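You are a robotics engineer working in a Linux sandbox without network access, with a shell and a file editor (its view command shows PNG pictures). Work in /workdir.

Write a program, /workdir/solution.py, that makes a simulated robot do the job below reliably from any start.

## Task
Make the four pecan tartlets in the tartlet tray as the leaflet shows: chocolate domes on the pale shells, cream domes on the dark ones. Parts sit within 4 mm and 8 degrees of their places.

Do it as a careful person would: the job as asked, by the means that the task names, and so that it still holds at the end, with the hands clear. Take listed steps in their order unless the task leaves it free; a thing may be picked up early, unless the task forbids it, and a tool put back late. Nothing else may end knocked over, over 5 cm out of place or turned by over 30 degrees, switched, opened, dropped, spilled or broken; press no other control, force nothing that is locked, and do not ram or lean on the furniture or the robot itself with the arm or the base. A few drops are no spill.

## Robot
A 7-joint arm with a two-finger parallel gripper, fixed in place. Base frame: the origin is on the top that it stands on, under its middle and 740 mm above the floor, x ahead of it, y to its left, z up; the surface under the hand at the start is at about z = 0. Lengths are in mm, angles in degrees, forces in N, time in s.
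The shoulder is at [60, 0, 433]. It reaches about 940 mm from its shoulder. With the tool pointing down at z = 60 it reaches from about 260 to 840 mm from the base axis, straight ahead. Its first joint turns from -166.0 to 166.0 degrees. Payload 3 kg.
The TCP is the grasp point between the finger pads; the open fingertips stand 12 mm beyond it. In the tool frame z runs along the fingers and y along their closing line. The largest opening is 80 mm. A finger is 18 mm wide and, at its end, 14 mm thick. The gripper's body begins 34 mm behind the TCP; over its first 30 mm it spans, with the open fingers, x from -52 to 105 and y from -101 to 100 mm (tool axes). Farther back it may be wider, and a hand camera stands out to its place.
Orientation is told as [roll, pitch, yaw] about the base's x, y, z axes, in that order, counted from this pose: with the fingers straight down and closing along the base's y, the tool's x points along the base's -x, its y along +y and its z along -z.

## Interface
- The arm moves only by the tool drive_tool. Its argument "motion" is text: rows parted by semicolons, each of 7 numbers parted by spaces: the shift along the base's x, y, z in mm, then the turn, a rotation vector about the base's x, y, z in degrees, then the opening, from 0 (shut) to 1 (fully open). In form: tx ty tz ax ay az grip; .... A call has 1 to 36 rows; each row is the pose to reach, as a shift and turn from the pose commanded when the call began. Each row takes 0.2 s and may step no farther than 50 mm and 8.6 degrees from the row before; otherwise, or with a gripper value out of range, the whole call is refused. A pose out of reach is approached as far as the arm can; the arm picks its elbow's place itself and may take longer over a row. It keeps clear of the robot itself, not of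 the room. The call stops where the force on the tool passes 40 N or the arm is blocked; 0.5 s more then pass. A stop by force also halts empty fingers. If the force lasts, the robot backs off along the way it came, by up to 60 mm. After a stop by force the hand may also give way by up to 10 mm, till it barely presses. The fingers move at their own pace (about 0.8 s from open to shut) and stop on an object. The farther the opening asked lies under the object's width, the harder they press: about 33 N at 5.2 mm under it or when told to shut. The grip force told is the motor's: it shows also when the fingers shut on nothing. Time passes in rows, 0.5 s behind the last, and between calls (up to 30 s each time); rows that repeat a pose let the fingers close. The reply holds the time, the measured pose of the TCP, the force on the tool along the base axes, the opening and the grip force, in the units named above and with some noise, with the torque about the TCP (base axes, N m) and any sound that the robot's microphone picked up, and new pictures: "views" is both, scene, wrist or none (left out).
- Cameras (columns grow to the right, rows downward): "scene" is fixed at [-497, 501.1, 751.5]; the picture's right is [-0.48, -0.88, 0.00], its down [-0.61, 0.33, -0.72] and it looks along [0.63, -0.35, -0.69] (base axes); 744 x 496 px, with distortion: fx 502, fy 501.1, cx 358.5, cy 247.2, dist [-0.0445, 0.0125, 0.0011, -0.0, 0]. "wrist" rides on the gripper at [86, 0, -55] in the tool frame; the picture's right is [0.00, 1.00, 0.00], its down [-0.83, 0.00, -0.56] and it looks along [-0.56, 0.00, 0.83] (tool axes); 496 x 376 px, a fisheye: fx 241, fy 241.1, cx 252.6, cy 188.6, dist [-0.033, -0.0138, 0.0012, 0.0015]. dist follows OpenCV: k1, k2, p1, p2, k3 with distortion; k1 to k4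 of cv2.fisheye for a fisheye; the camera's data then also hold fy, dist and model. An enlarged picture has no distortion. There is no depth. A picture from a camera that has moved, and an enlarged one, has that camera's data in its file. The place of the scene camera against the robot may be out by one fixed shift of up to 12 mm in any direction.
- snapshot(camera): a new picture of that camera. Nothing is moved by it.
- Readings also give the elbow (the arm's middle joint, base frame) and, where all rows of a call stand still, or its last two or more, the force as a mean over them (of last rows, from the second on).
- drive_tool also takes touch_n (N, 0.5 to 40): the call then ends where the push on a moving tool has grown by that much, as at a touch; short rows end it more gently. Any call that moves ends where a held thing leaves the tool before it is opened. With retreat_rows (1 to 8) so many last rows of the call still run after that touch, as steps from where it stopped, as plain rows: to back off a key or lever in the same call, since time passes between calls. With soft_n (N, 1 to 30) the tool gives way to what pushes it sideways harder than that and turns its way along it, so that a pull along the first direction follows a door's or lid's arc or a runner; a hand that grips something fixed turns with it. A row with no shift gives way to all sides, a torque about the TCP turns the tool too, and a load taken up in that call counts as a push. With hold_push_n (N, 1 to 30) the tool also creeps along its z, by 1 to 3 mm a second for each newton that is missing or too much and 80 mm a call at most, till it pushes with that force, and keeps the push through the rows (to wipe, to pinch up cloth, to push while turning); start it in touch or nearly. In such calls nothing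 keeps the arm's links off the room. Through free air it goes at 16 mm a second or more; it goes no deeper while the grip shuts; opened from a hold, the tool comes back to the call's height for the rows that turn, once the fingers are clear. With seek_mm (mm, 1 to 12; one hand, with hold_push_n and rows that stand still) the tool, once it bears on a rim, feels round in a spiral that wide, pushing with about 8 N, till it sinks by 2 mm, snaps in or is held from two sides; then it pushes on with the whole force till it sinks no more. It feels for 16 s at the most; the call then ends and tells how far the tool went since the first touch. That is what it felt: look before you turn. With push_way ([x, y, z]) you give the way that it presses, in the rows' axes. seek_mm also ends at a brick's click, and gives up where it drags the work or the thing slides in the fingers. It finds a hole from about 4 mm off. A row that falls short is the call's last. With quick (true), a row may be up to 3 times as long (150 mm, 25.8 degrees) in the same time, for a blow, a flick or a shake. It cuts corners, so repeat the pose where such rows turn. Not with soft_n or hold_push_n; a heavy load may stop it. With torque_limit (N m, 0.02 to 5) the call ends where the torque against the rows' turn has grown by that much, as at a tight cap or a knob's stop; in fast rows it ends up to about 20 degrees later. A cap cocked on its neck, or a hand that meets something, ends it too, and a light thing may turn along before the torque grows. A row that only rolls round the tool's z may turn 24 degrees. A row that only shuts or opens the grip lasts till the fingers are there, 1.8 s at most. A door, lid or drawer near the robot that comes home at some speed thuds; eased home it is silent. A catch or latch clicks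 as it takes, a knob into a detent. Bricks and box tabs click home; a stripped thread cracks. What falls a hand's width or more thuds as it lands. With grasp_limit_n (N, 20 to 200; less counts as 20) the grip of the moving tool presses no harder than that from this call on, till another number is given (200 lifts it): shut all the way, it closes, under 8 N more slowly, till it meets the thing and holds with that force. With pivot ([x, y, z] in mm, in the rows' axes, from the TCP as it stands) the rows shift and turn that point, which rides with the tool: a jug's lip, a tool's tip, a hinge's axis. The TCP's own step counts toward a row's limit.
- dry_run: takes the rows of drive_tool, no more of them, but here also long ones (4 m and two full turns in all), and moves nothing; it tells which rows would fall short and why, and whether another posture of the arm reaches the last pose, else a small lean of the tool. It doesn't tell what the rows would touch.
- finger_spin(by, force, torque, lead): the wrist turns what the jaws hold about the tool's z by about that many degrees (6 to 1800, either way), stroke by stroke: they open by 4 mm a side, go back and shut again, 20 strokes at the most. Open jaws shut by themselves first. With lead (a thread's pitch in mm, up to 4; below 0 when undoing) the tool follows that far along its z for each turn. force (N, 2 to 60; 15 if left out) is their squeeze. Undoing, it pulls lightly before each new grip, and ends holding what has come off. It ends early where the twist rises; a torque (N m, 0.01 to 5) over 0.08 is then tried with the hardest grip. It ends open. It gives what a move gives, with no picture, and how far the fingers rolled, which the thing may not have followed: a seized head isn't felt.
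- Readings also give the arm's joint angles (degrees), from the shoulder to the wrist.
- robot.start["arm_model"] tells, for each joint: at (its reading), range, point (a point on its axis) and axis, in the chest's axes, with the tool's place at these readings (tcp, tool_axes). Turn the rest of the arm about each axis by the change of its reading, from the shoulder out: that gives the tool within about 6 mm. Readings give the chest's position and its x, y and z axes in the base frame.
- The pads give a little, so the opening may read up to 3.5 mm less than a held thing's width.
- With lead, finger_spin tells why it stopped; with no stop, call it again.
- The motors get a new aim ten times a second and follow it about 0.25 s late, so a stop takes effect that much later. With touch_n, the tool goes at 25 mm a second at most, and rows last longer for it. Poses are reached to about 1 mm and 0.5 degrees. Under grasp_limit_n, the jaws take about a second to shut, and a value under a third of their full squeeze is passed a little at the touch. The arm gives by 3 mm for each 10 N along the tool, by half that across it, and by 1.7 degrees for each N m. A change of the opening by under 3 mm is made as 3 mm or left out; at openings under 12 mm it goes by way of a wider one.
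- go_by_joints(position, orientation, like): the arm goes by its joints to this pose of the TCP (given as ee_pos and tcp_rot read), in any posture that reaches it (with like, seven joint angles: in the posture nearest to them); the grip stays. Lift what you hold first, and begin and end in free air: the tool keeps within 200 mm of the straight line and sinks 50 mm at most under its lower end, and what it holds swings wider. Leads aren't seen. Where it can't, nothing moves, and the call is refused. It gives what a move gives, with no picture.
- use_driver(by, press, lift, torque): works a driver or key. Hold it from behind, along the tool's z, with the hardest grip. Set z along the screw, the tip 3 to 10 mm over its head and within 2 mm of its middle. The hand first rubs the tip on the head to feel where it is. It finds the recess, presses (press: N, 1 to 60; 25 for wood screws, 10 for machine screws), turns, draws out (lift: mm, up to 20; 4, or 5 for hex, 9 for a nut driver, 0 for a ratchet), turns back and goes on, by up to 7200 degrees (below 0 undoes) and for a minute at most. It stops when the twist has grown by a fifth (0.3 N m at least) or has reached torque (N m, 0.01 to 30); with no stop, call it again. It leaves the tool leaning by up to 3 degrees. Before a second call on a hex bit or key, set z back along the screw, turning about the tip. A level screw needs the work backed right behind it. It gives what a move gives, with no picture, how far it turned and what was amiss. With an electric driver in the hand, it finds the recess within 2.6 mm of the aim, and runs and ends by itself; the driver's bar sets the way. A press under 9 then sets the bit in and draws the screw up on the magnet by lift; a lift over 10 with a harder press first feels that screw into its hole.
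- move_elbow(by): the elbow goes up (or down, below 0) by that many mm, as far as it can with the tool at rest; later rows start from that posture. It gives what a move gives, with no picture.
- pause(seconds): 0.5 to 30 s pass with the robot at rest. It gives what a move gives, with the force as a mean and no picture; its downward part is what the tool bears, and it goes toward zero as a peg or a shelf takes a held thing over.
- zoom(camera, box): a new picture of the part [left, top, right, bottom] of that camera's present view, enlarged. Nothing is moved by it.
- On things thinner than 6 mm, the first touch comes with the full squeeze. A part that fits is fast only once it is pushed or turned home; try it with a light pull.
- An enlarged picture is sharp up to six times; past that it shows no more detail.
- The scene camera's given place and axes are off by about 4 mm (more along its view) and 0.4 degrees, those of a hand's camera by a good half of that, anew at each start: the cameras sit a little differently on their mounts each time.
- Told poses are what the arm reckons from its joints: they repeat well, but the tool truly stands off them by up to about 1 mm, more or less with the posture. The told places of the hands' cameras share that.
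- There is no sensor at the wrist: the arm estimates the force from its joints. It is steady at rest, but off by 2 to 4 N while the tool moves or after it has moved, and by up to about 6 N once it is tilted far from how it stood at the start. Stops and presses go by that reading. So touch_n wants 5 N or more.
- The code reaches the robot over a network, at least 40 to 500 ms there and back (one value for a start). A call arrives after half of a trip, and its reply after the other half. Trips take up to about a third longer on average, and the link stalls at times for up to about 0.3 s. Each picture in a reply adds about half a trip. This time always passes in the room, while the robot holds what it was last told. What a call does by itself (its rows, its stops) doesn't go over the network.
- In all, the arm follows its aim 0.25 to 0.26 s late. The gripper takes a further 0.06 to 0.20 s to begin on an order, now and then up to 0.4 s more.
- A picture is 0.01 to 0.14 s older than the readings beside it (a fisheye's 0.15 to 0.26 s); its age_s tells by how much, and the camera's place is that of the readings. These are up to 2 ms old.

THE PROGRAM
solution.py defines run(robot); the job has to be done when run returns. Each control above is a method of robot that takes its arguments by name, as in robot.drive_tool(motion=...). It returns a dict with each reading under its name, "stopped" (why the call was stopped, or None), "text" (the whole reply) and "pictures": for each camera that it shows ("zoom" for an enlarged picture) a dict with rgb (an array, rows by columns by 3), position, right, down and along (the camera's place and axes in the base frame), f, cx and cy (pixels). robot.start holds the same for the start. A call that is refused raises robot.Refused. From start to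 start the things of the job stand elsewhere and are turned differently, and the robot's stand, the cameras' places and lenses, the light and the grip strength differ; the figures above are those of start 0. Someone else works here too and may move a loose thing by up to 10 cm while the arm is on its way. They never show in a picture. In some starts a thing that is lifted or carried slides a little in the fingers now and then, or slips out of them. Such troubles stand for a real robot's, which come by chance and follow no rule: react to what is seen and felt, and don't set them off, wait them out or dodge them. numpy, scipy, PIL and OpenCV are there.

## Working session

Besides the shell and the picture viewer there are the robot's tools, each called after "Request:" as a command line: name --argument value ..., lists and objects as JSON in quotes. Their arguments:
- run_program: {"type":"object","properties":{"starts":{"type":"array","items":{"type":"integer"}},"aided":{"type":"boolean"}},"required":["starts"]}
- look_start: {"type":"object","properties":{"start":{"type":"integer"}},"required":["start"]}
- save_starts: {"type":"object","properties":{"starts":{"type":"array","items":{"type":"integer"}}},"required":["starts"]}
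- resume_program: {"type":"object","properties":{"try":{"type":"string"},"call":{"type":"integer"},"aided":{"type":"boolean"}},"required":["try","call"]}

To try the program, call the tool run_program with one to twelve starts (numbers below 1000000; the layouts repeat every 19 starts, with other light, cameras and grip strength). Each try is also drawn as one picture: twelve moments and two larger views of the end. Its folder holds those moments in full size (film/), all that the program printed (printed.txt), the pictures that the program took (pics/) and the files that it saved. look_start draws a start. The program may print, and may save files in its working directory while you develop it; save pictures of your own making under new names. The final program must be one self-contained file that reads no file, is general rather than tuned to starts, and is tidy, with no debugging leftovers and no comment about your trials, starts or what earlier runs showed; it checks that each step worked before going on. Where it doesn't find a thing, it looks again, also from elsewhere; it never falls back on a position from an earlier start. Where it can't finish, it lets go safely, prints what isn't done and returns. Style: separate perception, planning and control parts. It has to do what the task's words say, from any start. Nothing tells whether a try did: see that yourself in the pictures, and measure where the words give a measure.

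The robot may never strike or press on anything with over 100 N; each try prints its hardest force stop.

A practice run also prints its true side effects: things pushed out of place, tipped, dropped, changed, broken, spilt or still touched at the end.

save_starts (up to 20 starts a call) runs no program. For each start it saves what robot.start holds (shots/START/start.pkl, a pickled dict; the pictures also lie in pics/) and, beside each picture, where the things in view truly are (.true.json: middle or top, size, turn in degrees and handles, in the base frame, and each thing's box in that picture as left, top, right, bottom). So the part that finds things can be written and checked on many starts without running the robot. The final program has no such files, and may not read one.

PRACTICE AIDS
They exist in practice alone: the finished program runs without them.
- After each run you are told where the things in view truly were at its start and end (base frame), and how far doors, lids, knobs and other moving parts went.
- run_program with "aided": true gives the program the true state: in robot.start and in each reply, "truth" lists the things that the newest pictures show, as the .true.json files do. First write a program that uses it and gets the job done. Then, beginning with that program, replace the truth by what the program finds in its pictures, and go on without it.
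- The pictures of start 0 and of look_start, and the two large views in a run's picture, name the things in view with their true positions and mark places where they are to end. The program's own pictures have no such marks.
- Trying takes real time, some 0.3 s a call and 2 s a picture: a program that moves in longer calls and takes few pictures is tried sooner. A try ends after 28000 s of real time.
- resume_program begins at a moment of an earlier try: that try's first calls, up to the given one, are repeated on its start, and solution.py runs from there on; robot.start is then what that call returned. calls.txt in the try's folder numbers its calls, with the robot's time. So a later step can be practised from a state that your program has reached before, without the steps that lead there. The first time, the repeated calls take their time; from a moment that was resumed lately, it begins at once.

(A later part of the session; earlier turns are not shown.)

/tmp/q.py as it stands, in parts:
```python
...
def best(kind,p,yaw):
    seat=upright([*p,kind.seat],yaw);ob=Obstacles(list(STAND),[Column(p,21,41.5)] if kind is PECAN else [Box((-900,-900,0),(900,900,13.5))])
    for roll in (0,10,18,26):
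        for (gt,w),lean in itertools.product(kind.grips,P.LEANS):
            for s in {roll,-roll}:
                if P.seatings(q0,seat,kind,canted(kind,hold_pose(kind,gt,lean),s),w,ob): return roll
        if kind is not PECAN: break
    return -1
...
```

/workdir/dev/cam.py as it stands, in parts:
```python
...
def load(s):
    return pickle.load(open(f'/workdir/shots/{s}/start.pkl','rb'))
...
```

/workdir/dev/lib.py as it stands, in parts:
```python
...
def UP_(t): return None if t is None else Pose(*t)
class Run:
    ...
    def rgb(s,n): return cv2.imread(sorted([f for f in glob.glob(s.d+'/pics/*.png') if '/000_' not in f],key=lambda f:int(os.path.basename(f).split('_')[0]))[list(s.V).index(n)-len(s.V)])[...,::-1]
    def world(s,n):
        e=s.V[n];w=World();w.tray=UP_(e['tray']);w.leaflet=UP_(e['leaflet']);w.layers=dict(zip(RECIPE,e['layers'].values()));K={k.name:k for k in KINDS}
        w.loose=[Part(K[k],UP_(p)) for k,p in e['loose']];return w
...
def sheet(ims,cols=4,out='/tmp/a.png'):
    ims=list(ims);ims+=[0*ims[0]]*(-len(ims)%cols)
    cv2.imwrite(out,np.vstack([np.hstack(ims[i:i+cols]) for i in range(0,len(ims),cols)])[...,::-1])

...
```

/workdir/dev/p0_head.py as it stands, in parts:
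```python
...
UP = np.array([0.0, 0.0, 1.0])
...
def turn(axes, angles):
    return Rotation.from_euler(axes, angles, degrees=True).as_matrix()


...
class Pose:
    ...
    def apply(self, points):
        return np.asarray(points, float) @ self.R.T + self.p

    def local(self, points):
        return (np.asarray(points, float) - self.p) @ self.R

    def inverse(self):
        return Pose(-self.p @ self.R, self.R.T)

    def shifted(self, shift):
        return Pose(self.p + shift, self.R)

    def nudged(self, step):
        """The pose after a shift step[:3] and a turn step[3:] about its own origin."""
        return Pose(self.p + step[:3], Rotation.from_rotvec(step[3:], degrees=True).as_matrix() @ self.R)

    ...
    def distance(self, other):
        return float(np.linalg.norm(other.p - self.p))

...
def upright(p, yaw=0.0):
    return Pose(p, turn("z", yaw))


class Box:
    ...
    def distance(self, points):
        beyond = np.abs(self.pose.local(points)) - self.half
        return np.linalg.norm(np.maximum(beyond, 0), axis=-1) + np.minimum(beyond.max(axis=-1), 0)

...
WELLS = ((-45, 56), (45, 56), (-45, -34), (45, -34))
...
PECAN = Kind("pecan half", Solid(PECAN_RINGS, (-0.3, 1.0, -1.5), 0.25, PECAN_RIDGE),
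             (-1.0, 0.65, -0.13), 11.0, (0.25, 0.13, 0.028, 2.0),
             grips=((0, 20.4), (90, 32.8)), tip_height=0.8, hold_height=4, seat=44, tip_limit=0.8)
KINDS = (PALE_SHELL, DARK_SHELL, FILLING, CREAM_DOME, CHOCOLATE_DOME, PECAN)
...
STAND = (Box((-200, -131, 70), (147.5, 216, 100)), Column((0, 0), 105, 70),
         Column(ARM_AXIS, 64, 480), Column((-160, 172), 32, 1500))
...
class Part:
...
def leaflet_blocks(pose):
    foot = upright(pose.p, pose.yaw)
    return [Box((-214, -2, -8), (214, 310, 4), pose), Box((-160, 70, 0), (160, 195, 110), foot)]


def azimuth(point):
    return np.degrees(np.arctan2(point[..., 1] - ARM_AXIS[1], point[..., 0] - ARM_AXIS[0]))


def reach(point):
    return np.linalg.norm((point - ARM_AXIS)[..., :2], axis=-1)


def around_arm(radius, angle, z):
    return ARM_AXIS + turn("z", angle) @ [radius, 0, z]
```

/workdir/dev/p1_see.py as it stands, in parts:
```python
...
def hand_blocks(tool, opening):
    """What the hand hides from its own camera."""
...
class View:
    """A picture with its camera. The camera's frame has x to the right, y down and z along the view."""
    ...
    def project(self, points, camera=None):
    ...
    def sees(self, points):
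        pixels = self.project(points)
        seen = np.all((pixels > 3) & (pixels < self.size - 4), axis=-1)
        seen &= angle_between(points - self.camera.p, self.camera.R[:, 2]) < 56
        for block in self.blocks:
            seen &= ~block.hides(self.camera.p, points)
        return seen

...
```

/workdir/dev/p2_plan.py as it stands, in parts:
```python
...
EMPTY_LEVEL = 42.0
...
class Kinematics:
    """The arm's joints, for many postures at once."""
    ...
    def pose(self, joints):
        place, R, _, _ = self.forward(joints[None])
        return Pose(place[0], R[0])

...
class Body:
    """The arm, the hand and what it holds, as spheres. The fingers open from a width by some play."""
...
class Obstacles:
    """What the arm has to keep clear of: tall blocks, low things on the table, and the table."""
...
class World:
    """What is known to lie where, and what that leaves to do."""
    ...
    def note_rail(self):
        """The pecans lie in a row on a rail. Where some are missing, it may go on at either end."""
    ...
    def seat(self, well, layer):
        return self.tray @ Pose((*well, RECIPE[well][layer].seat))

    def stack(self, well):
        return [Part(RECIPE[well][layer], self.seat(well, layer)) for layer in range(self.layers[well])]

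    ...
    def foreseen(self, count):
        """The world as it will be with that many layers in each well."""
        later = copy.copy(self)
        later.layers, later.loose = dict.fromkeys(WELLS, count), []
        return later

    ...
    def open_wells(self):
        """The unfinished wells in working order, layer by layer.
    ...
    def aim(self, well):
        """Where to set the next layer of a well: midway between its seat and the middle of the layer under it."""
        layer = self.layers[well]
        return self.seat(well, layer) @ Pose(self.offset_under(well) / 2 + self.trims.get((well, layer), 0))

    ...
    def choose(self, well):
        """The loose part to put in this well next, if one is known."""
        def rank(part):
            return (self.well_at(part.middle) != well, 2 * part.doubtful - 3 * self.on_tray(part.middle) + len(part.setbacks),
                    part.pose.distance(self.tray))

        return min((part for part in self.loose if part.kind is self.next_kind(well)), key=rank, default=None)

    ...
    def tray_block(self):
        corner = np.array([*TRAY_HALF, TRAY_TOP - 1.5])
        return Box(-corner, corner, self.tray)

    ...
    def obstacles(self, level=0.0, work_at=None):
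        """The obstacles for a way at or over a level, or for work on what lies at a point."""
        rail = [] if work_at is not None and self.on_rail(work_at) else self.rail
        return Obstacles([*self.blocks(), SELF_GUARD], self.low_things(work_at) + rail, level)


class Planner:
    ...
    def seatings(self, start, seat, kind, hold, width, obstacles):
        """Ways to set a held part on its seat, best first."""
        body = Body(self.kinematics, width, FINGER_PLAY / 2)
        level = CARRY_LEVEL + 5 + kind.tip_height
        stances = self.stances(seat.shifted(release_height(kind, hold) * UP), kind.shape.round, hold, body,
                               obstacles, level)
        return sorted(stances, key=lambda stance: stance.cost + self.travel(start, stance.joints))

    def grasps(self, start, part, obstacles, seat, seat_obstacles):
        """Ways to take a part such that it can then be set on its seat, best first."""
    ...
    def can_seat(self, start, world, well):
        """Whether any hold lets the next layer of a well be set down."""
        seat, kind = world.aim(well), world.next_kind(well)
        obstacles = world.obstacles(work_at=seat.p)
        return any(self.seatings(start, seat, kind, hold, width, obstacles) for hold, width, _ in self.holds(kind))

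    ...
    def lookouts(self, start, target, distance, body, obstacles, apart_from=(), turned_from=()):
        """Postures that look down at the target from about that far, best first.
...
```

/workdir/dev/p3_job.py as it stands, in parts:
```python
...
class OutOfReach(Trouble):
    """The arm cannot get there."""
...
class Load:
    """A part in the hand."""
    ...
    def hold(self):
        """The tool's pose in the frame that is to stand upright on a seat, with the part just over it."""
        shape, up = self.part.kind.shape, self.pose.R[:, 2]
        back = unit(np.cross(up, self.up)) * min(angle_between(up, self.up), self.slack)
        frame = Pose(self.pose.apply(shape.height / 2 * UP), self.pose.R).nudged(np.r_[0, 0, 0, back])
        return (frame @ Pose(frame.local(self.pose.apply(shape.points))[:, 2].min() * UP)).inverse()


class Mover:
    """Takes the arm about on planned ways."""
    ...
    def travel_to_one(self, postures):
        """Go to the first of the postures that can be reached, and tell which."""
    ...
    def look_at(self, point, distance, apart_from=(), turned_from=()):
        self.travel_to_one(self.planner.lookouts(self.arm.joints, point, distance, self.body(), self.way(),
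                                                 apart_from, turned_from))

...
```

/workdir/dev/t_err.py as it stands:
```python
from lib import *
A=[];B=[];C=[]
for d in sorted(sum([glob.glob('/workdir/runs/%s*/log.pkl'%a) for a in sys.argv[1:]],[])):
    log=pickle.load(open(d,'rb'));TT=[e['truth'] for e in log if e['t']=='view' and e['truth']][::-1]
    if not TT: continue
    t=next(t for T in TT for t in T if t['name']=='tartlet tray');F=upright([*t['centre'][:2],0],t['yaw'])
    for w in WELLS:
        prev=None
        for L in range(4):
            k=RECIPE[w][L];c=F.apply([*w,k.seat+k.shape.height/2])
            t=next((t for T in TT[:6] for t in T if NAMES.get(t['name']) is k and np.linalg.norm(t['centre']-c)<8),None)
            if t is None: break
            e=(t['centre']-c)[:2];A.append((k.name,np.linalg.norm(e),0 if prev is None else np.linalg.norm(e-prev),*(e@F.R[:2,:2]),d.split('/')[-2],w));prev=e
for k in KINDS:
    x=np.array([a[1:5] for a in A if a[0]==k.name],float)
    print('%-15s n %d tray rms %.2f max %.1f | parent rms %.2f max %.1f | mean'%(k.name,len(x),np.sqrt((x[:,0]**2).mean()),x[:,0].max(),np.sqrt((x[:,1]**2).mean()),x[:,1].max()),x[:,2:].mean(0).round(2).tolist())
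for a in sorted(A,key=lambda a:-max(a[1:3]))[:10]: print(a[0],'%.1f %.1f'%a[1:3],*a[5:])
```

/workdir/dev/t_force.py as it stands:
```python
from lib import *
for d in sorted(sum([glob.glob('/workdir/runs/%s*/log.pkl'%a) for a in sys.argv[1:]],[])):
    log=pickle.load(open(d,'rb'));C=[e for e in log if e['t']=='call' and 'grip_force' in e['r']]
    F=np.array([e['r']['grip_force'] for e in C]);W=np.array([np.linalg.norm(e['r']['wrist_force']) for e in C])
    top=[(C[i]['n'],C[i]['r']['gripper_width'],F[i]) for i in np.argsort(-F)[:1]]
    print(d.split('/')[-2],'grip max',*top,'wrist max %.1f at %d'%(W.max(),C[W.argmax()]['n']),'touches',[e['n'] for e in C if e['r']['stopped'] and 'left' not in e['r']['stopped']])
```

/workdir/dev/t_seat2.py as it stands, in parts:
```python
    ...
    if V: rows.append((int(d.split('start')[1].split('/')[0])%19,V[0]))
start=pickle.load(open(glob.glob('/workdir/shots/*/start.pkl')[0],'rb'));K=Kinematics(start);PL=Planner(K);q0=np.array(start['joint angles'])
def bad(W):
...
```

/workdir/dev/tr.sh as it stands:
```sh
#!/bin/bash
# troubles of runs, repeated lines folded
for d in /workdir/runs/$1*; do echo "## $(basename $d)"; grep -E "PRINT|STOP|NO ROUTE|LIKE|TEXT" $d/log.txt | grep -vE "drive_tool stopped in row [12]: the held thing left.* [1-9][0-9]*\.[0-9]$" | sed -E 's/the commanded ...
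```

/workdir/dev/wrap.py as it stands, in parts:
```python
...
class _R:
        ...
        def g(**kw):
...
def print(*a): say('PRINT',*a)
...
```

View /workdir/runs/044_start57/film.png

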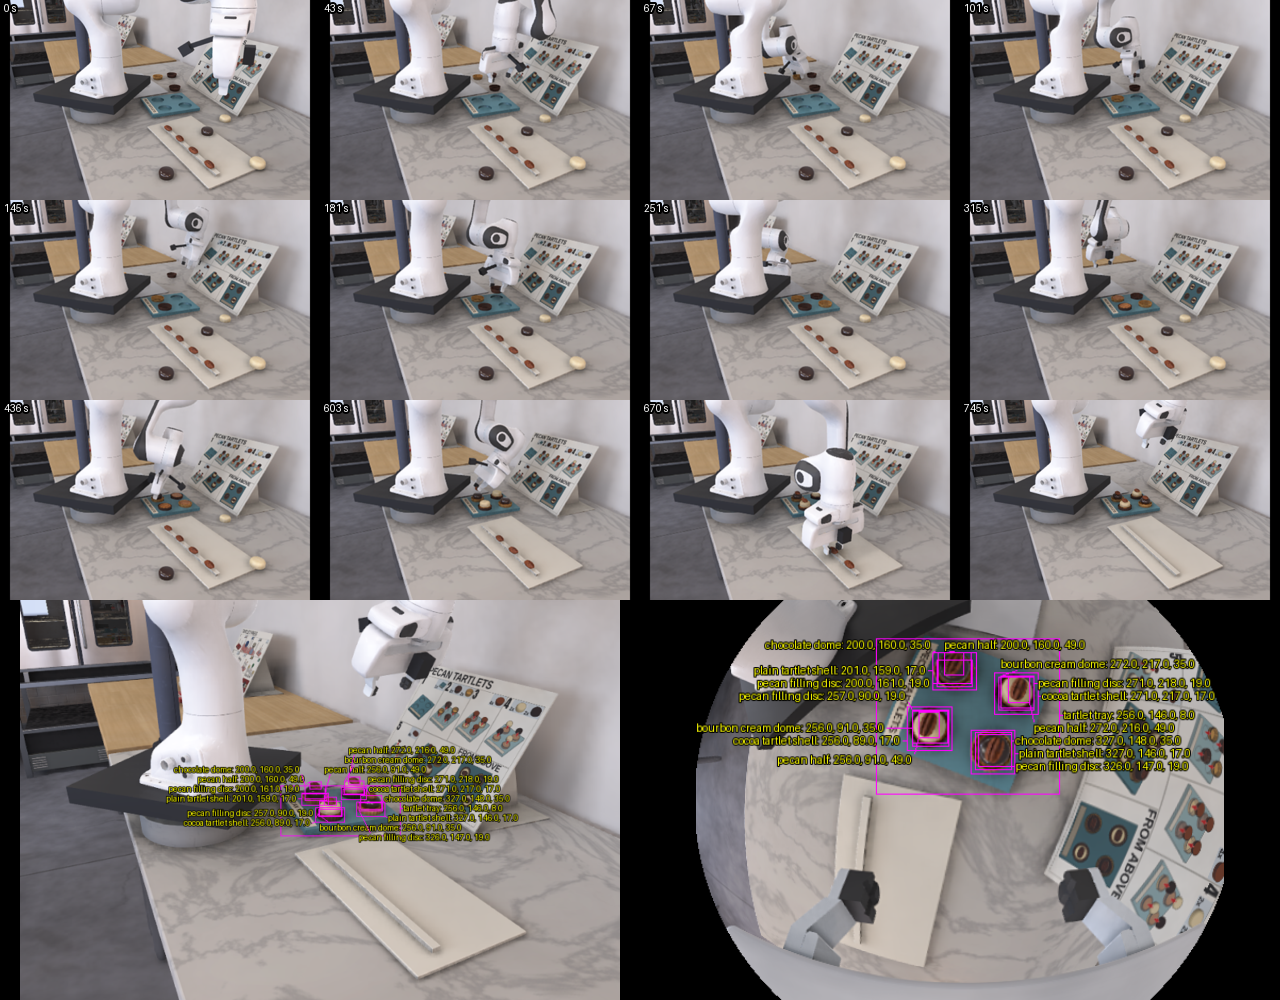

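```bash
cd /workdir; dev/tr.sh 044 120 10; cd dev; python t_err.py 044; python t_force.py 044 | tail -12
```

```text
## 044_start49
[431] LIKE [ 29.  31.   0. 157.  -0.  -8.  21.] [28.7, 31.6, 4.2, 156.5, 14.7, -8.2, 9.1]
[556] LIKE [-61.  32.   0. 160.   0. -13.  33.] [-63.8, 32.6, 6.1, 160.0, 15.3, -12.8, 20.8]
## 044_start50
[131] LIKE [ 40.  31.  -1. 158.   0.  -9.  84.] [39.6, 30.9, 4.5, 156.8, 19.4, -8.1, 68.6]
[150] PRINT a pale shell is not where it was seen
[424] LIKE [  39.   32.    1.  157.   -0.   -9. -186.] [40.4, 32.2, -7.0, 155.6, -27.5, -8.4, -163.9]
## 044_start51
[533] NO ROUTE [-119.   35.    5.  160.  -74.   -2.  -90.] [ -39.   32.   34.  153.  -71.   30. -158.]
## 044_start52
[444] LIKE [  -2.   32.    0.  158.   -0.  -10. -146.] [1.3, 32.2, -9.7, 156.9, -30.0, -10.1, -121.5]
## 044_start55
[380] PRINT a cream dome sits 3.4 mm and 0 degrees off its place
[611] STOP go_by_joints the held thing left the tool; [259.3, -140.1, 55.2] [1.0, -2.4, 0.4] 0.0
[611] LIKE [ 19.  34. -16. 154. 126.  12. -35.] [2.4, 34.6, -16.6, 153.8, 125.8, 11.7, -53.6]
[615] PRINT a pecan half slipped out of the fingers
## 044_start56

## 044_start57

pale shell      n 14 tray rms 1.10 max 2.3 | parent rms 0.00 max 0.0 | mean [0.29, -0.35]
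dark shell      n 14 tray rms 1.28 max 2.0 | parent rms 0.00 max 0.0 | mean [-0.2, -0.22]
filling disc    n 28 tray rms 1.29 max 2.0 | parent rms 1.07 max 2.2 | mean [-0.17, -0.13]
cream dome      n 14 tray rms 1.54 max 3.1 | parent rms 0.93 max 1.4 | mean [-0.33, 0.26]
chocolate dome  n 14 tray rms 1.27 max 2.3 | parent rms 1.10 max 2.0 | mean [0.15, -0.44]
pecan half      n 21 tray rms 1.28 max 2.3 | parent rms 1.07 max 2.2 | mean [0.22, -0.35]
cream dome 3.1 1.4 044_start55 (-45, 56)
pale shell 2.3 0.0 044_start52 (-45, -34)
chocolate dome 2.3 1.4 044_start52 (-45, -34)
cream dome 2.3 1.4 044_start57 (45, -34)
pecan half 2.3 0.0 044_start57 (45, -34)
pecan half 0.5 2.2 044_start49 (45, -34)
filling disc 1.9 2.2 044_start57 (-45, -34)
pecan half 2.1 1.4 044_start56 (-45, -34)
filling disc 2.0 1.4 044_start50 (-45, 56)
cream dome 2.0 0.0 044_start50 (-45, 56)
044_start49 grip max (579, 19.1, np.float64(4.9)) wrist max 3.6 at 132 touches []
044_start50 grip max (353, 41.2, np.float64(4.7)) wrist max 4.0 at 474 touches []
044_start51 grip max (531, 19.2, np.float64(5.5)) wrist max 3.0 at 417 touches []
044_start52 grip max (578, 19.0, np.float64(5.1)) wrist max 3.7 at 78 touches []
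044_start55 grip max (573, 31.3, np.float64(3.7)) wrist max 5.6 at 672 touches []
044_start56 grip max (563, 19.1, np.float64(4.3)) wrist max 3.6 at 52 touches []
044_start57 grip max (273, 45.5, np.float64(3.8)) wrist max 3.4 at 580 touches []
```

```bash
cd /workdir/dev && cat > t_leaf.py <<'E'
from lib import *
ims=[];seen=set()
for d in sorted(glob.glob('/workdir/runs/04[1-4]*/log.pkl'),reverse=True):
    s=int(d.split('start')[1].split('/')[0])
    if s%19 in seen: continue
    R=Run(os.path.dirname(d));L=UP_(list(R.V.values())[-1]['leaflet'])
    xs,ys=np.meshgrid(np.arange(66,186,.6),np.arange(136,4,-.6))
    P=L.apply(np.stack([xs,ys,0*xs],-1));best=None
    for n,e in R.V.items():
        if e['pic'].get('model')!='fisheye': continue
        v=View(dict(e['pic'],rgb=np.zeros((376,496,3),np.uint8)),UP_(e['mount']),hand_blocks(UP_(e['tool']),e['width']))
        if v.sees(P[::40,::40]).all():
            px=v.project(P[[0,0,-1,-1],[0,-1,-1,0]]);a=cv2.contourArea(np.float32(px))
            if best is None or a>best[0]: best=(a,n,v)
    if not best: continue
    seen.add(s%19)
    im=cv2.remap(np.ascontiguousarray(R.rgb(best[1])),np.float32(best[2].project(P)),None,cv2.INTER_CUBIC)
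    cv2.putText(im,'%d (%d)'%(s,s%19),(3,13),0,0.5,(255,0,0),1);ims.append(im)
sheet(ims,6);print(sorted(seen))
E
python t_leaf.py
```

```text
[0, 1, 2, 3, 4, 5, 6, 7, 8, 9, 10, 11, 12, 13, 14, 16, 17, 18]
```

View /tmp/a.png

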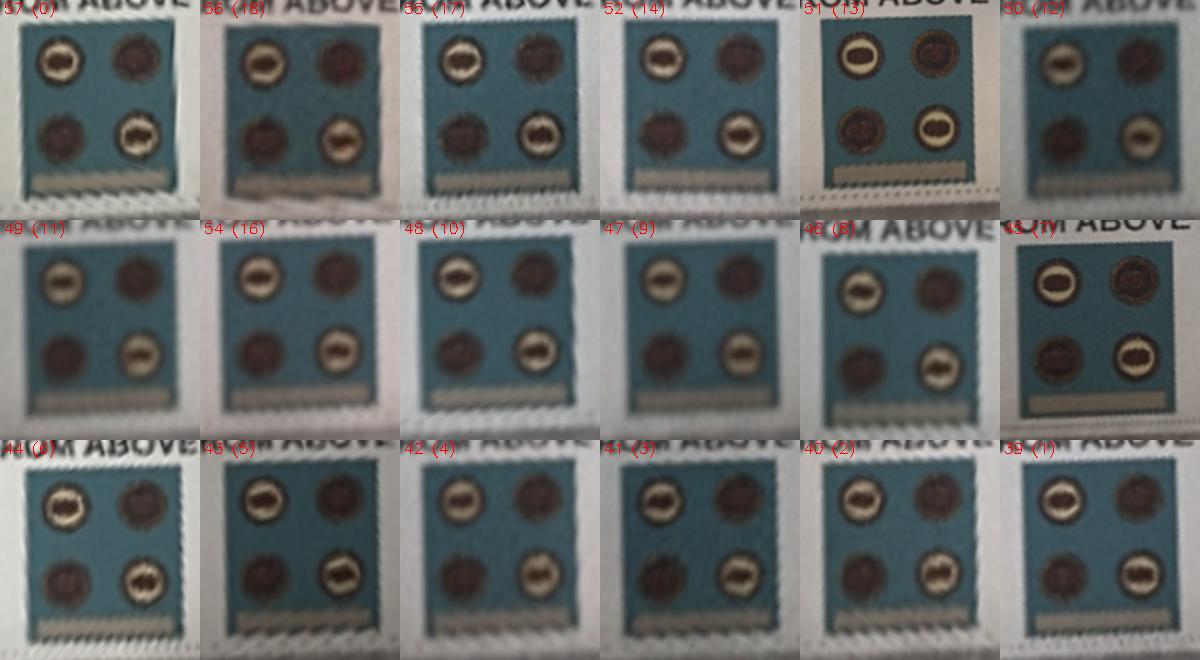

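```bash
cd /workdir/dev && ls; cat > t_lay.py <<'E'
from lib import *
seen={}
for d in sorted(glob.glob('/workdir/runs/04[1-4]*/log.pkl'),reverse=True):
    s=int(d.split('start')[1].split('/')[0])
    if s%19 in seen: continue
    R=Run(os.path.dirname(d));n=[n for n,e in R.V.items() if e['tray'] is not None][0];w=R.world(n);seen[s%19]=w
    ws=[STAND[0].distance(np.r_[w.seat(x,0).p[:2],85]) for x in WELLS]
    ps=sorted((round(float(STAND[0].distance(np.r_[p.pose.p[:2],85]))),p.kind.name[:5]) for p in w.loose)
    lf=sorted((round(float(min(b.distance(p.middle) for b in leaflet_blocks(w.leaflet)))),p.kind.name[:5]) for p in w.loose)
    print(s%19,'tray',w.tray.p[:2],'%.0f'%w.tray.yaw,'well-plate %.0f'%min(ws),'reach %.0f'%min(reach(w.seat(x,0).p) for x in WELLS),ps[:2],'leaf',lf[0],'tray-leaf %.0f'%min(b.distance(w.seat(x,0).p) for x in WELLS for b in leaflet_blocks(w.leaflet)),'far %.0f'%max(reach(p.pose.p) for p in w.loose),'az %.0f %.0f'%(min(azimuth(p.pose.p) for p in w.loose),max(azimuth(p.pose.p) for p in w.loose)),len(w.loose))
E
python t_lay.py
```

```text
b_draw.py
b_roll.py
base.py
build.sh
cam.py
ed.py
kin0.py
kinpart.py
lib.py
mkresume.py
mont.py
old
p0_head.py
p1_see.py
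p2_plan.py
p3_job.py
plate.py
shapefit.py
sheet.py
show.py
t.py
t_48.py
t_back.py
t_blob.py
t_blob2.py
t_choc.py
t_err.py
t_err2.py
t_err3.py
t_fit.py
t_force.py
t_grasp.py
t_handeye.py
t_leaf.py
t_moved.py
t_pec.py
t_pf.py
t_ph.py
t_plate.py
t_re.py
t_ref.py
t_ref2.py
t_ridge.py
t_roll.py
t_same.py
t_seat.py
t_seat2.py
t_share.py
t_slips.py
t_spot.py
t_survey.py
t_tip.py
t_tray.py
tr.py
tr.sh
wrap.py
x_chaos.py
x_draw.py
x_grip.py
x_grip2.py
x_grip3.py
x_grip4.py
x_len.py
x_ref.py
x_res.py
x_tip.py
0 tray [253.6 146. ] -51 well-plate 51 reach 212 [(37, 'filli'), (40, 'filli')] leaf (49, 'cream') tray-leaf 142 far 572 az -41 132 16
18 tray [360.5 -51.6] -134 well-plate 157 reach 252 [(31, 'pecan'), (41, 'pecan')] leaf (64, 'cream') tray-leaf 124 far 756 az -115 43 16
17 tray [220.7 132.3] -93 well-plate 37 reach 153 [(47, 'pecan'), (53, 'pecan')] leaf (137, 'filli') tray-leaf 196 far 753 az -79 97 16
14 tray [325.9   0.8] -141 well-plate 122 reach 210 [(31, 'pecan'), (42, 'pecan')] leaf (57, 'choco') tray-leaf 175 far 668 az -111 50 16
13 tray [343.6 -22.2] -140 well-plate 140 reach 229 [(31, 'pecan'), (43, 'pecan')] leaf (45, 'cream') tray-leaf 124 far 747 az -98 34 16
12 tray [273.8 172.4] -89 well-plate 92 reach 221 [(35, 'filli'), (66, 'pecan')] leaf (55, 'pale ') tray-leaf 127 far 691 az -63 95 16
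11 tray [300.3 133.8] -96 well-plate 114 reach 222 [(28, 'filli'), (66, 'pecan')] leaf (69, 'dark ') tray-leaf 123 far 641 az -64 85 16
16 tray [229.4 124.3] -87 well-plate 46 reach 158 [(54, 'pecan'), (54, 'pecan')] leaf (62, 'filli') tray-leaf 201 far 757 az -65 92 16
10 tray [ 437.4 -289. ] -0 well-plate 266 reach 406 [(56, 'pecan'), (56, 'pecan')] leaf (53, 'cream') tray-leaf 156 far 825 az -101 -2 16
9 tray [242.7 172.6] -90 well-plate 61 reach 196 [(64, 'pecan'), (64, 'pecan')] leaf (54, 'pale ') tray-leaf 152 far 688 az -62 93 16
8 tray [269.8 144.6] -88 well-plate 86 reach 203 [(43, 'pecan'), (46, 'pecan')] leaf (52, 'choco') tray-leaf 125 far 754 az -64 93 16
7 tray [273.8  25.4] -87 well-plate 90 reach 184 [(43, 'pale '), (58, 'pecan')] leaf (96, 'filli') tray-leaf 115 far 673 az -83 82 16
6 tray [272.8 219.8] -89 well-plate 92 reach 250 [(38, 'pecan'), (40, 'pecan')] leaf (86, 'dark ') tray-leaf 104 far 791 az -76 81 16
5 tray [236.5 127.9] -89 well-plate 54 reach 165 [(64, 'pecan'), (64, 'pecan')] leaf (105, 'pale ') tray-leaf 127 far 717 az -68 98 16
4 tray [363.8 -38.1] 44 well-plate 145 reach 234 [(26, 'pecan'), (39, 'pecan')] leaf (47, 'choco') tray-leaf 109 far 727 az -98 46 16
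3 tray [232.3 140. ] -95 well-plate 47 reach 166 [(33, 'pecan'), (36, 'pecan')] leaf (77, 'filli') tray-leaf 186 far 639 az -69 99 16
2 tray [311.7 132.7] -97 well-plate 125 reach 232 [(68, 'pecan'), (69, 'pecan')] leaf (38, 'choco') tray-leaf 70 far 700 az -72 92 16
1 tray [329.1   2.8] -130 well-plate 127 reach 214 [(16, 'pecan'), (70, 'pecan')] leaf (75, 'filli') tray-leaf 188 far 801 az -101 45 16
```

```bash
cd /workdir/dev && ls ../shots | head -30 | tr '\n' ' '; cat > t_stress.py <<'E'
from lib import *
seed=int(sys.argv[1]);N=int(sys.argv[2]);rng=np.random.default_rng(seed)
start=pickle.load(open(glob.glob('/workdir/shots/*/start.pkl')[0],'rb'));K=Kinematics(start)
if not os.path.exists('/tmp/lay.pkl'):
    seen={}
    for d in sorted(glob.glob('/workdir/runs/04[1-4]*/log.pkl'),reverse=True):
        s=int(d.split('start')[1].split('/')[0])
        if s%19 in seen: continue
        R=Run(os.path.dirname(d));n=[n for n,e in R.V.items() if e['tray'] is not None][0];e=R.V[n];seen[s%19]={k:e[k] for k in('tray','leaflet','loose')}
    pickle.dump(seen,open('/tmp/lay.pkl','wb'))
lay=pickle.load(open('/tmp/lay.pkl','rb'));KK={k.name:k for k in KINDS}
def plate(p): return STAND[0].distance(np.r_[p[:2],85])
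def make():
    while True:
        i=rng.choice(list(lay));e=lay[i];M=upright([*rng.uniform(-35,35,2),0],rng.uniform(-8,8));w=World()
        w.tray=(M@UP_(e['tray'])).nudged(np.r_[rng.uniform(-30,30,2),0,0,0,rng.uniform(-12,12)]);w.leaflet=M@UP_(e['leaflet'])
        if min(plate(w.seat(x,0).p) for x in WELLS)<25 or min(b.distance(w.seat(x,0).p) for x in WELLS for b in leaflet_blocks(w.leaflet))<60: continue
        ps=[Part(KK[k],M@UP_(p)) for k,p in e['loose']]
        if any(plate(p.pose.p)<8 or w.tray_block().distance(p.pose.p)<30 for p in ps if p.kind is PECAN): continue
        w.loose=[p for p in ps if p.kind is PECAN];w.note_rail()
        for p in ps:
            if p.kind is PECAN: continue
            for _ in range(200):
                q=p.pose.shifted(np.r_[rng.uniform(-70,70,2),0])
                if (plate(q.p)>20 and reach(q.p)<830 and w.tray_block().distance(q.p)>p.kind.shape.radius+15 and min(b.distance(q.p+10*UP) for b in leaflet_blocks(w.leaflet))>36
                    and all(o.pose.distance(q)>o.kind.shape.radius+p.kind.shape.radius+25 for o in w.loose) and w.rail[0].distance(q.p)>45 and w.leaflet.local(q.p)[1]<(w.leaflet.local(p.pose.p)[1]+10)): break
            else: break
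            w.loose.append(Part(p.kind,upright([*q.p[:2],0])))
        if len(w.loose)==16: w.sightings=[p.middle for p in w.loose];return i,w
class A:
    def __init__(s): s.joints=np.array([0,0,0,140,0,30,0.]);s.stopped=None
    def swing(s,p,j): s.joints=j;s.pose=p;return True
    def settle(s): pass
for it in range(N):
    i,w=make();a=A();m=Mover(a,w,K);P=m.planner;t0=time.time();notes=[]
    try:
        m.look_at(w.tray.p,250)
        while w.open_wells():
            well=w.open_wells()[0];part=w.choose(well);aim=w.aim(well);what='%s at %s plate %.0f leaf %.0f reach %.0f'%(part.kind.name,part.pose.p[:2].round(),plate(part.pose.p),min(b.distance(part.middle) for b in leaflet_blocks(w.leaflet)),reach(part.pose.p))
            try:
                st='seat'
                if not P.can_seat(a.joints,w,well): raise OutOfReach('plate %.0f reach %.0f leaf %.0f'%(plate(aim.p),reach(aim.p),min(b.distance(aim.p) for b in leaflet_blocks(w.leaflet))))
                st='look';m.look_at(part.middle,170)
                st='grasp';g=P.grasps(a.joints,part,w.obstacles(work_at=part.middle),aim,w.obstacles(work_at=aim.p))
                if not g:
                    sp=upright(around_arm(480,0,0));g2=P.grasps(a.joints,part,w.obstacles(work_at=part.middle),sp,Obstacles([],[]))
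                    raise OutOfReach('regrasp' if g2 else 'NONE')
                st='to grasp';g=g[m.travel_to_one([x.joints for x in g])]
                w.loose.remove(part);m.load=Load(part,g.hold.inverse(),g.width)
                st='carry';ss=P.seatings(a.joints,aim,part.kind,m.load.hold,g.width,w.obstacles(work_at=aim.p));m.travel_to_one([x.joints for x in ss]);m.load=None
                st='inspect';w.loose.append(replace(part,pose=aim));m.look_at(aim.p,190);w.loose.pop()
            except OutOfReach as e:
                notes.append('%s: %s: %s'%(st,what,e));m.load=None
                if part in w.loose: w.loose.remove(part)
            w.layers[well]+=1
    except OutOfReach as e: notes.append(str(e))
    print(seed,it,'lay',i,'well-plate %.0f'%min(plate(w.seat(x,0).p) for x in WELLS),'%.0fs'%(time.time()-t0),*['\n     '+n for n in notes],flush=True)
E
python t_stress.py 0 1; export OMP_NUM_THREADS=1 OPENBLAS_NUM_THREADS=1; (timeout 520 python t_stress.py 1 40 > /tmp/s1.txt &  timeout 520 python t_stress.py 2 40 > /tmp/s2.txt; wait); cat /tmp/s1.txt /tmp/s2.txt | grep -B1 "^   " | grep -v "^--" ; cat /tmp/s1.txt /tmp/s2.txt | grep -c lay
```

```text
0 1 10 11 12 13 14 16 17 18 2 3 4 5 6 7 8 9 0 0 lay 7 well-plate 109 28s
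1 12 lay 17 well-plate 26 25s 
     grasp: pecan half at [188. -25.] plate 41 leaf 283 reach 131: regrasp
1 14 lay 3 well-plate 37 24s 
     grasp: pecan half at [167. -84.] plate 19 leaf 276 reach 136: NONE
1 15 lay 18 well-plate 157 25s 
     grasp: pecan half at [ 174. -108.] plate 27 leaf 241 reach 157: NONE 
     grasp: pecan half at [ 126. -163.] plate 32 leaf 231 reach 176: NONE
1 18 lay 0 well-plate 48 23s 
     seat: pecan half at [ 299. -112.] plate 152 leaf 283 reach 264: plate 48 reach 170 leaf 250
2 0 lay 6 well-plate 67 31s 
     grasp: pecan half at [181.  33.] plate 33 leaf 275 reach 125: NONE
2 2 lay 18 well-plate 175 26s 
     grasp: pecan half at [ 132. -164.] plate 33 leaf 231 reach 180: NONE
2 5 lay 8 well-plate 101 25s 
     look: pecan half at [168. -34.] plate 20 leaf 257 reach 113: found no way for the arm
2 7 lay 7 well-plate 42 25s 
     grasp: pale shell at [123. 242.] plate 26 leaf 308 reach 250: regrasp
2 18 lay 18 well-plate 118 26s 
     grasp: pecan half at [ 162. -121.] plate 15 leaf 241 reach 158: NONE
39
```

```bash
cd /workdir/dev && cat > t_lay2.py <<'E'
from lib import *
lay=pickle.load(open('/tmp/lay.pkl','rb'))
im=np.full((1000,1000,3),255,np.uint8)
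for i in sorted(lay):
    e=lay[i];ps=np.array([p[0] for k,p in e['loose'] if k=='pecan half']);L=UP_(e['leaflet']);T=UP_(e['tray'])
    c=ps.mean(0);d=np.linalg.svd(ps-c)[2][0];
    if d@L.R[:,0]<0: d=-d
    F=upright([*c[:2],0],np.degrees(np.arctan2(d[1],d[0])))
    print('%2d'%i,'rail',c[:2].round(),'%.0f'%F.yaw,'| in rail frame: robot',F.local(np.zeros(3))[:2].round(),'yaw %.0f'%-F.yaw,'tray',F.local(T.p)[:2].round(),'%.0f'%((T.yaw-F.yaw+180)%360-180),'leaflet',F.local(L.p)[:2].round(),'%.0f'%(L.yaw-F.yaw))
E
python t_lay2.py
```

```text
 0 rail [ 401. -143.] -43 | in rail frame: robot [-392. -167.] yaw 43 tray [-304.  112.] -9 leaflet [-295.  316.] -8
 1 rail [  75. -229.] -133 | in rail frame: robot [-118. -210.] yaw 133 tray [-342.   30.] 2 leaflet [-356.  289.] -7
 2 rail [ 216. -168.] -90 | in rail frame: robot [-169. -216.] yaw 90 tray [-300.   97.] -7 leaflet [-231.  228.] -2
 3 rail [ 183. -170.] -89 | in rail frame: robot [-173. -180.] yaw 89 tray [-309.   55.] -6 leaflet [-297.  302.] -7
 4 rail [ 107. -184.] -136 | in rail frame: robot [ -51. -207.] yaw 136 tray [-286.   74.] -180 leaflet [-173.  219.] -2
 5 rail [ 212. -169.] -90 | in rail frame: robot [-170. -211.] yaw 90 tray [-297.   26.] 1 leaflet [-405.  202.] 12
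 6 rail [ 185. -112.] -91 | in rail frame: robot [-108. -187.] yaw 91 tray [-334.   80.] 3 leaflet [-455.  249.] -1
 7 rail [ 197. -267.] -92 | in rail frame: robot [-260. -206.] yaw 92 tray [-294.   67.] 5 leaflet [-421.  263.] -6
 8 rail [ 196. -162.] -87 | in rail frame: robot [-171. -188.] yaw 87 tray [-303.   88.] -0 leaflet [-271.  275.] -5
 9 rail [ 211. -120.] -90 | in rail frame: robot [-121. -211.] yaw 90 tray [-293.   32.] -0 leaflet [-390.  247.] -1
10 rail [ 134. -188.] 180 | in rail frame: robot [ 135. -187.] yaw -180 tray [-304.  100.] 180 leaflet [-219.  291.] -9
11 rail [ 214. -169.] -90 | in rail frame: robot [-170. -213.] yaw 90 tray [-302.   88.] -7 leaflet [-265.  278.] 2
12 rail [ 213. -123.] -90 | in rail frame: robot [-121. -214.] yaw 90 tray [-296.   58.] 1 leaflet [-271.  247.] 2
13 rail [  99. -200.] -135 | in rail frame: robot [ -71. -212.] yaw 135 tray [-299.   46.] -5 leaflet [-241.  233.] -1
14 rail [ 100. -199.] -135 | in rail frame: robot [ -70. -212.] yaw 135 tray [-301.   18.] -6 leaflet [-389.  264.] -6
16 rail [ 200. -178.] -91 | in rail frame: robot [-174. -203.] yaw 91 tray [-303.   24.] 4 leaflet [-319.  287.] 1
17 rail [ 203. -162.] -86 | in rail frame: robot [-178. -190.] yaw 86 tray [-292.   40.] -7 leaflet [-380.  321.] -11
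18 rail [ 100. -199.] -135 | in rail frame: robot [ -70. -211.] yaw 135 tray [-288.   80.] 1 leaflet [-223.  264.] -8
```

```bash
cd /workdir/dev && cat > fam.py <<'E'
from lib import *
start=pickle.load(open(glob.glob('/workdir/shots/*/start.pkl')[0],'rb'));K=Kinematics(start)
def plate(p): return STAND[0].distance(np.r_[p[:2],85])
def family(rng):
    while True:
        c=rng.choice(4,p=[.45,.35,.12,.08])
        x,y,yaw=[(rng.uniform(-320,-60),rng.uniform(-216,-176),90),(rng.uniform(-150,0),rng.uniform(-216,-200),135),(rng.uniform(-480,-330),rng.uniform(-216,-160),45),(rng.uniform(60,160),rng.uniform(-216,-176),180)][c]
        F=upright([x,y,0],yaw+rng.uniform(-4,4)).inverse();w=World()
        w.tray=F@upright([rng.uniform(-340,-285),rng.uniform(15,115),0],rng.uniform(-10,10)+180*(rng.random()<.15))
        w.leaflet=F@upright([rng.uniform(-450,-170),rng.uniform(200,320),0],rng.uniform(-11,11));w.leaflet.R=w.leaflet.R@turn('x',60)
        if min(b.distance(w.seat(x,0).p) for x in WELLS for b in leaflet_blocks(w.leaflet))<70: continue
        w.loose=[Part(PECAN,F@upright([-112.5+75*i,0,14],4*(-1)**i)) for i in range(4)]
        if min(plate(p.pose.p) for p in w.loose)<10 or min(plate(w.seat(x,0).p) for x in WELLS)<25: continue
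        w.note_rail();w.tray_home=w.tray.p;w.tag='%d %.0f %.0f'%(yaw,x,y);return w
J0=np.array([0,0,0,140,0,30,0.])
E
cat > t_fam.py <<'E'
from fam import *
bad=0
for seed in range(int(sys.argv[1]),int(sys.argv[2])):
    w=family(np.random.default_rng(seed));P=Planner(K);notes=[]
    for layer in range(4):
        for well in WELLS:
            if not P.can_seat(J0,w.foreseen(layer),well): p=w.seat(well,0).p;notes.append('seat L%d %s plate %.0f reach %.0f'%(layer,p[:2].round(),plate(p),reach(p)))
    sp=upright(around_arm(480,0,0))
    for part in w.loose:
        if reach(part.pose.p)<260:
            if not P.grasps(J0,part,w.obstacles(work_at=part.middle),sp,Obstacles([],[])): notes.append('pecan %s yaw %.0f plate %.0f reach %.0f'%(part.pose.p[:2].round(),part.pose.yaw,plate(part.pose.p),reach(part.pose.p)))
            if not P.lookouts(J0,part.middle,170,Body(K,80),w.obstacles(EMPTY_LEVEL)): notes.append('look %s'%part.pose.p[:2].round())
    if notes: bad+=1;print(seed,w.tag,'|',' | '.join(notes),flush=True)
print('bad',bad)
E
export OMP_NUM_THREADS=1 OPENBLAS_NUM_THREADS=1; time (timeout 550 python t_fam.py 0 100 > /tmp/s1.txt &  timeout 550 python t_fam.py 100 200 > /tmp/s2.txt; wait); cat /tmp/s1.txt /tmp/s2.txt | cut -c1-200
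```

```text
0 135 -148 -203 | seat L3 [183. -62.] plate 36 reach 138
1 135 -8 -211 | pecan [ 178. -117.] yaw -135 plate 31 reach 166
2 90 -242 -183 | seat L0 [179.  19.] plate 31 reach 120 | seat L1 [179.  19.] plate 31 reach 120 | seat L2 [179.  19.] plate 31 reach 120 | seat L3 [179.  19.] plate 31 reach 120
5 45 -422 -193 | seat L3 [198.  76.] plate 50 reach 157
6 135 -94 -200 | pecan [ 161. -120.] yaw -128 plate 14 reach 157
14 135 -81 -202 | pecan [ 171. -112.] yaw -128 plate 23 reach 158 | pecan [ 120. -167.] yaw -136 plate 36 reach 178
17 135 -125 -209 | pecan [ 141. -155.] yaw -130 plate 24 reach 174
18 135 -131 -206 | pecan [ 135. -156.] yaw -130 plate 25 reach 174
21 135 -137 -206 | pecan [ 124. -166.] yaw -132 plate 35 reach 178
23 135 -133 -206 | pecan [ 132. -159.] yaw -131 plate 28 reach 175
28 45 -431 -167 | seat L3 [197.  86.] plate 49 reach 162
38 135 -55 -201 | pecan [ 183. -101.] yaw -131 plate 36 reach 159 | pecan [ 130. -154.] yaw -139 plate 23 reach 169
40 135 -141 -205 | pecan [ 119. -169.] yaw -133 plate 38 reach 179
47 135 -134 -201 | pecan [ 133. -151.] yaw -128 plate 20 reach 168
50 135 -4 -212 | pecan [ 178. -121.] yaw -137 plate 30 reach 169
65 135 -67 -200 | pecan [ 169. -116.] yaw -133 plate 22 reach 159 | pecan [ 115. -167.] yaw -141 plate 36 reach 175
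67 90 -287 -195 | seat L3 [182. -18.] plate 35 reach 123
72 45 -433 -184 | seat L3 [214.  55.] plate 67 reach 164
74 45 -421 -191 | seat L3 [203. 105.] plate 56 reach 178
76 90 -94 -179 | pecan [179.  20.] yaw -86 plate 32 reach 121 | look [179.  20.]
80 135 -61 -207 | pecan [ 137. -156.] yaw -136 plate 25 reach 174
96 135 -77 -207 | pecan [ 177. -115.] yaw -129 plate 29 reach 164
bad 22
100 135 -0 -200 | pecan [ 165. -120.] yaw -141 plate 17 reach 159 | pecan [ 110. -171.] yaw -133 plate 40 reach 179
103 45 -455 -161 | seat L3 [181.  38.] plate 34 reach 127
112 90 -101 -184 | look [184.   6.]
116 90 -92 -178 | pecan [178.  20.] yaw -86 plate 30 reach 119 | look [178.  20.] | pecan [178. -55.] yaw -94 plate 30 reach 130
121 135 -63 -207 | pecan [ 139. -155.] yaw -135 plate 24 reach 174
122 135 -58 -207 | pecan [ 137. -156.] yaw -137 plate 25 reach 174
130 135 -89 -204 | pecan [ 169. -116.] yaw -127 plate 22 reach 159
140 135 -117 -206 | pecan [ 133. -158.] yaw -135 plate 27 reach 174
141 135 -123 -207 | pecan [ 133. -159.] yaw -133 plate 28 reach 175
144 135 -136 -211 | pecan [ 141. -160.] yaw -128 plate 29 reach 179
145 135 -119 -202 | pecan [ 130. -155.] yaw -134 plate 24 reach 170
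160 135 -54 -206 | pecan [ 135. -156.] yaw -139 plate 25 reach 173
176 45 -426 -170 | seat L3 [182.  96.] plate 35 reach 156
177 135 -69 -203 | pecan [ 172. -116.] yaw -132 plate 24 reach 161
179 45 -459 -198 | seat L3 [199.  44.] plate 51 reach 146
181 135 -60 -202 | pecan [ 182. -101.] yaw -130 plate 35 reach 159 | pecan [ 131. -155.] yaw -138 plate 24 reach 171
186 135 -42 -206 | pecan [ 135. -156.] yaw -142 plate 25 reach 173
188 90 -133 -183 | look [182. -23.]
190 135 -52 -207 | pecan [ 181. -116.] yaw -135 plate 34 reach 168
192 135 -136 -201 | pecan [ 130. -154.] yaw -129 plate 23 reach 170
195 135 -124 -204 | pecan [ 130. -158.] yaw -133 plate 27 reach 173
198 135 -65 -203 | pecan [ 171. -121.] yaw -134 plate 23 reach 164
bad 22
real	3m37.404s
user	6m58.946s
sys	0m2.695s
```

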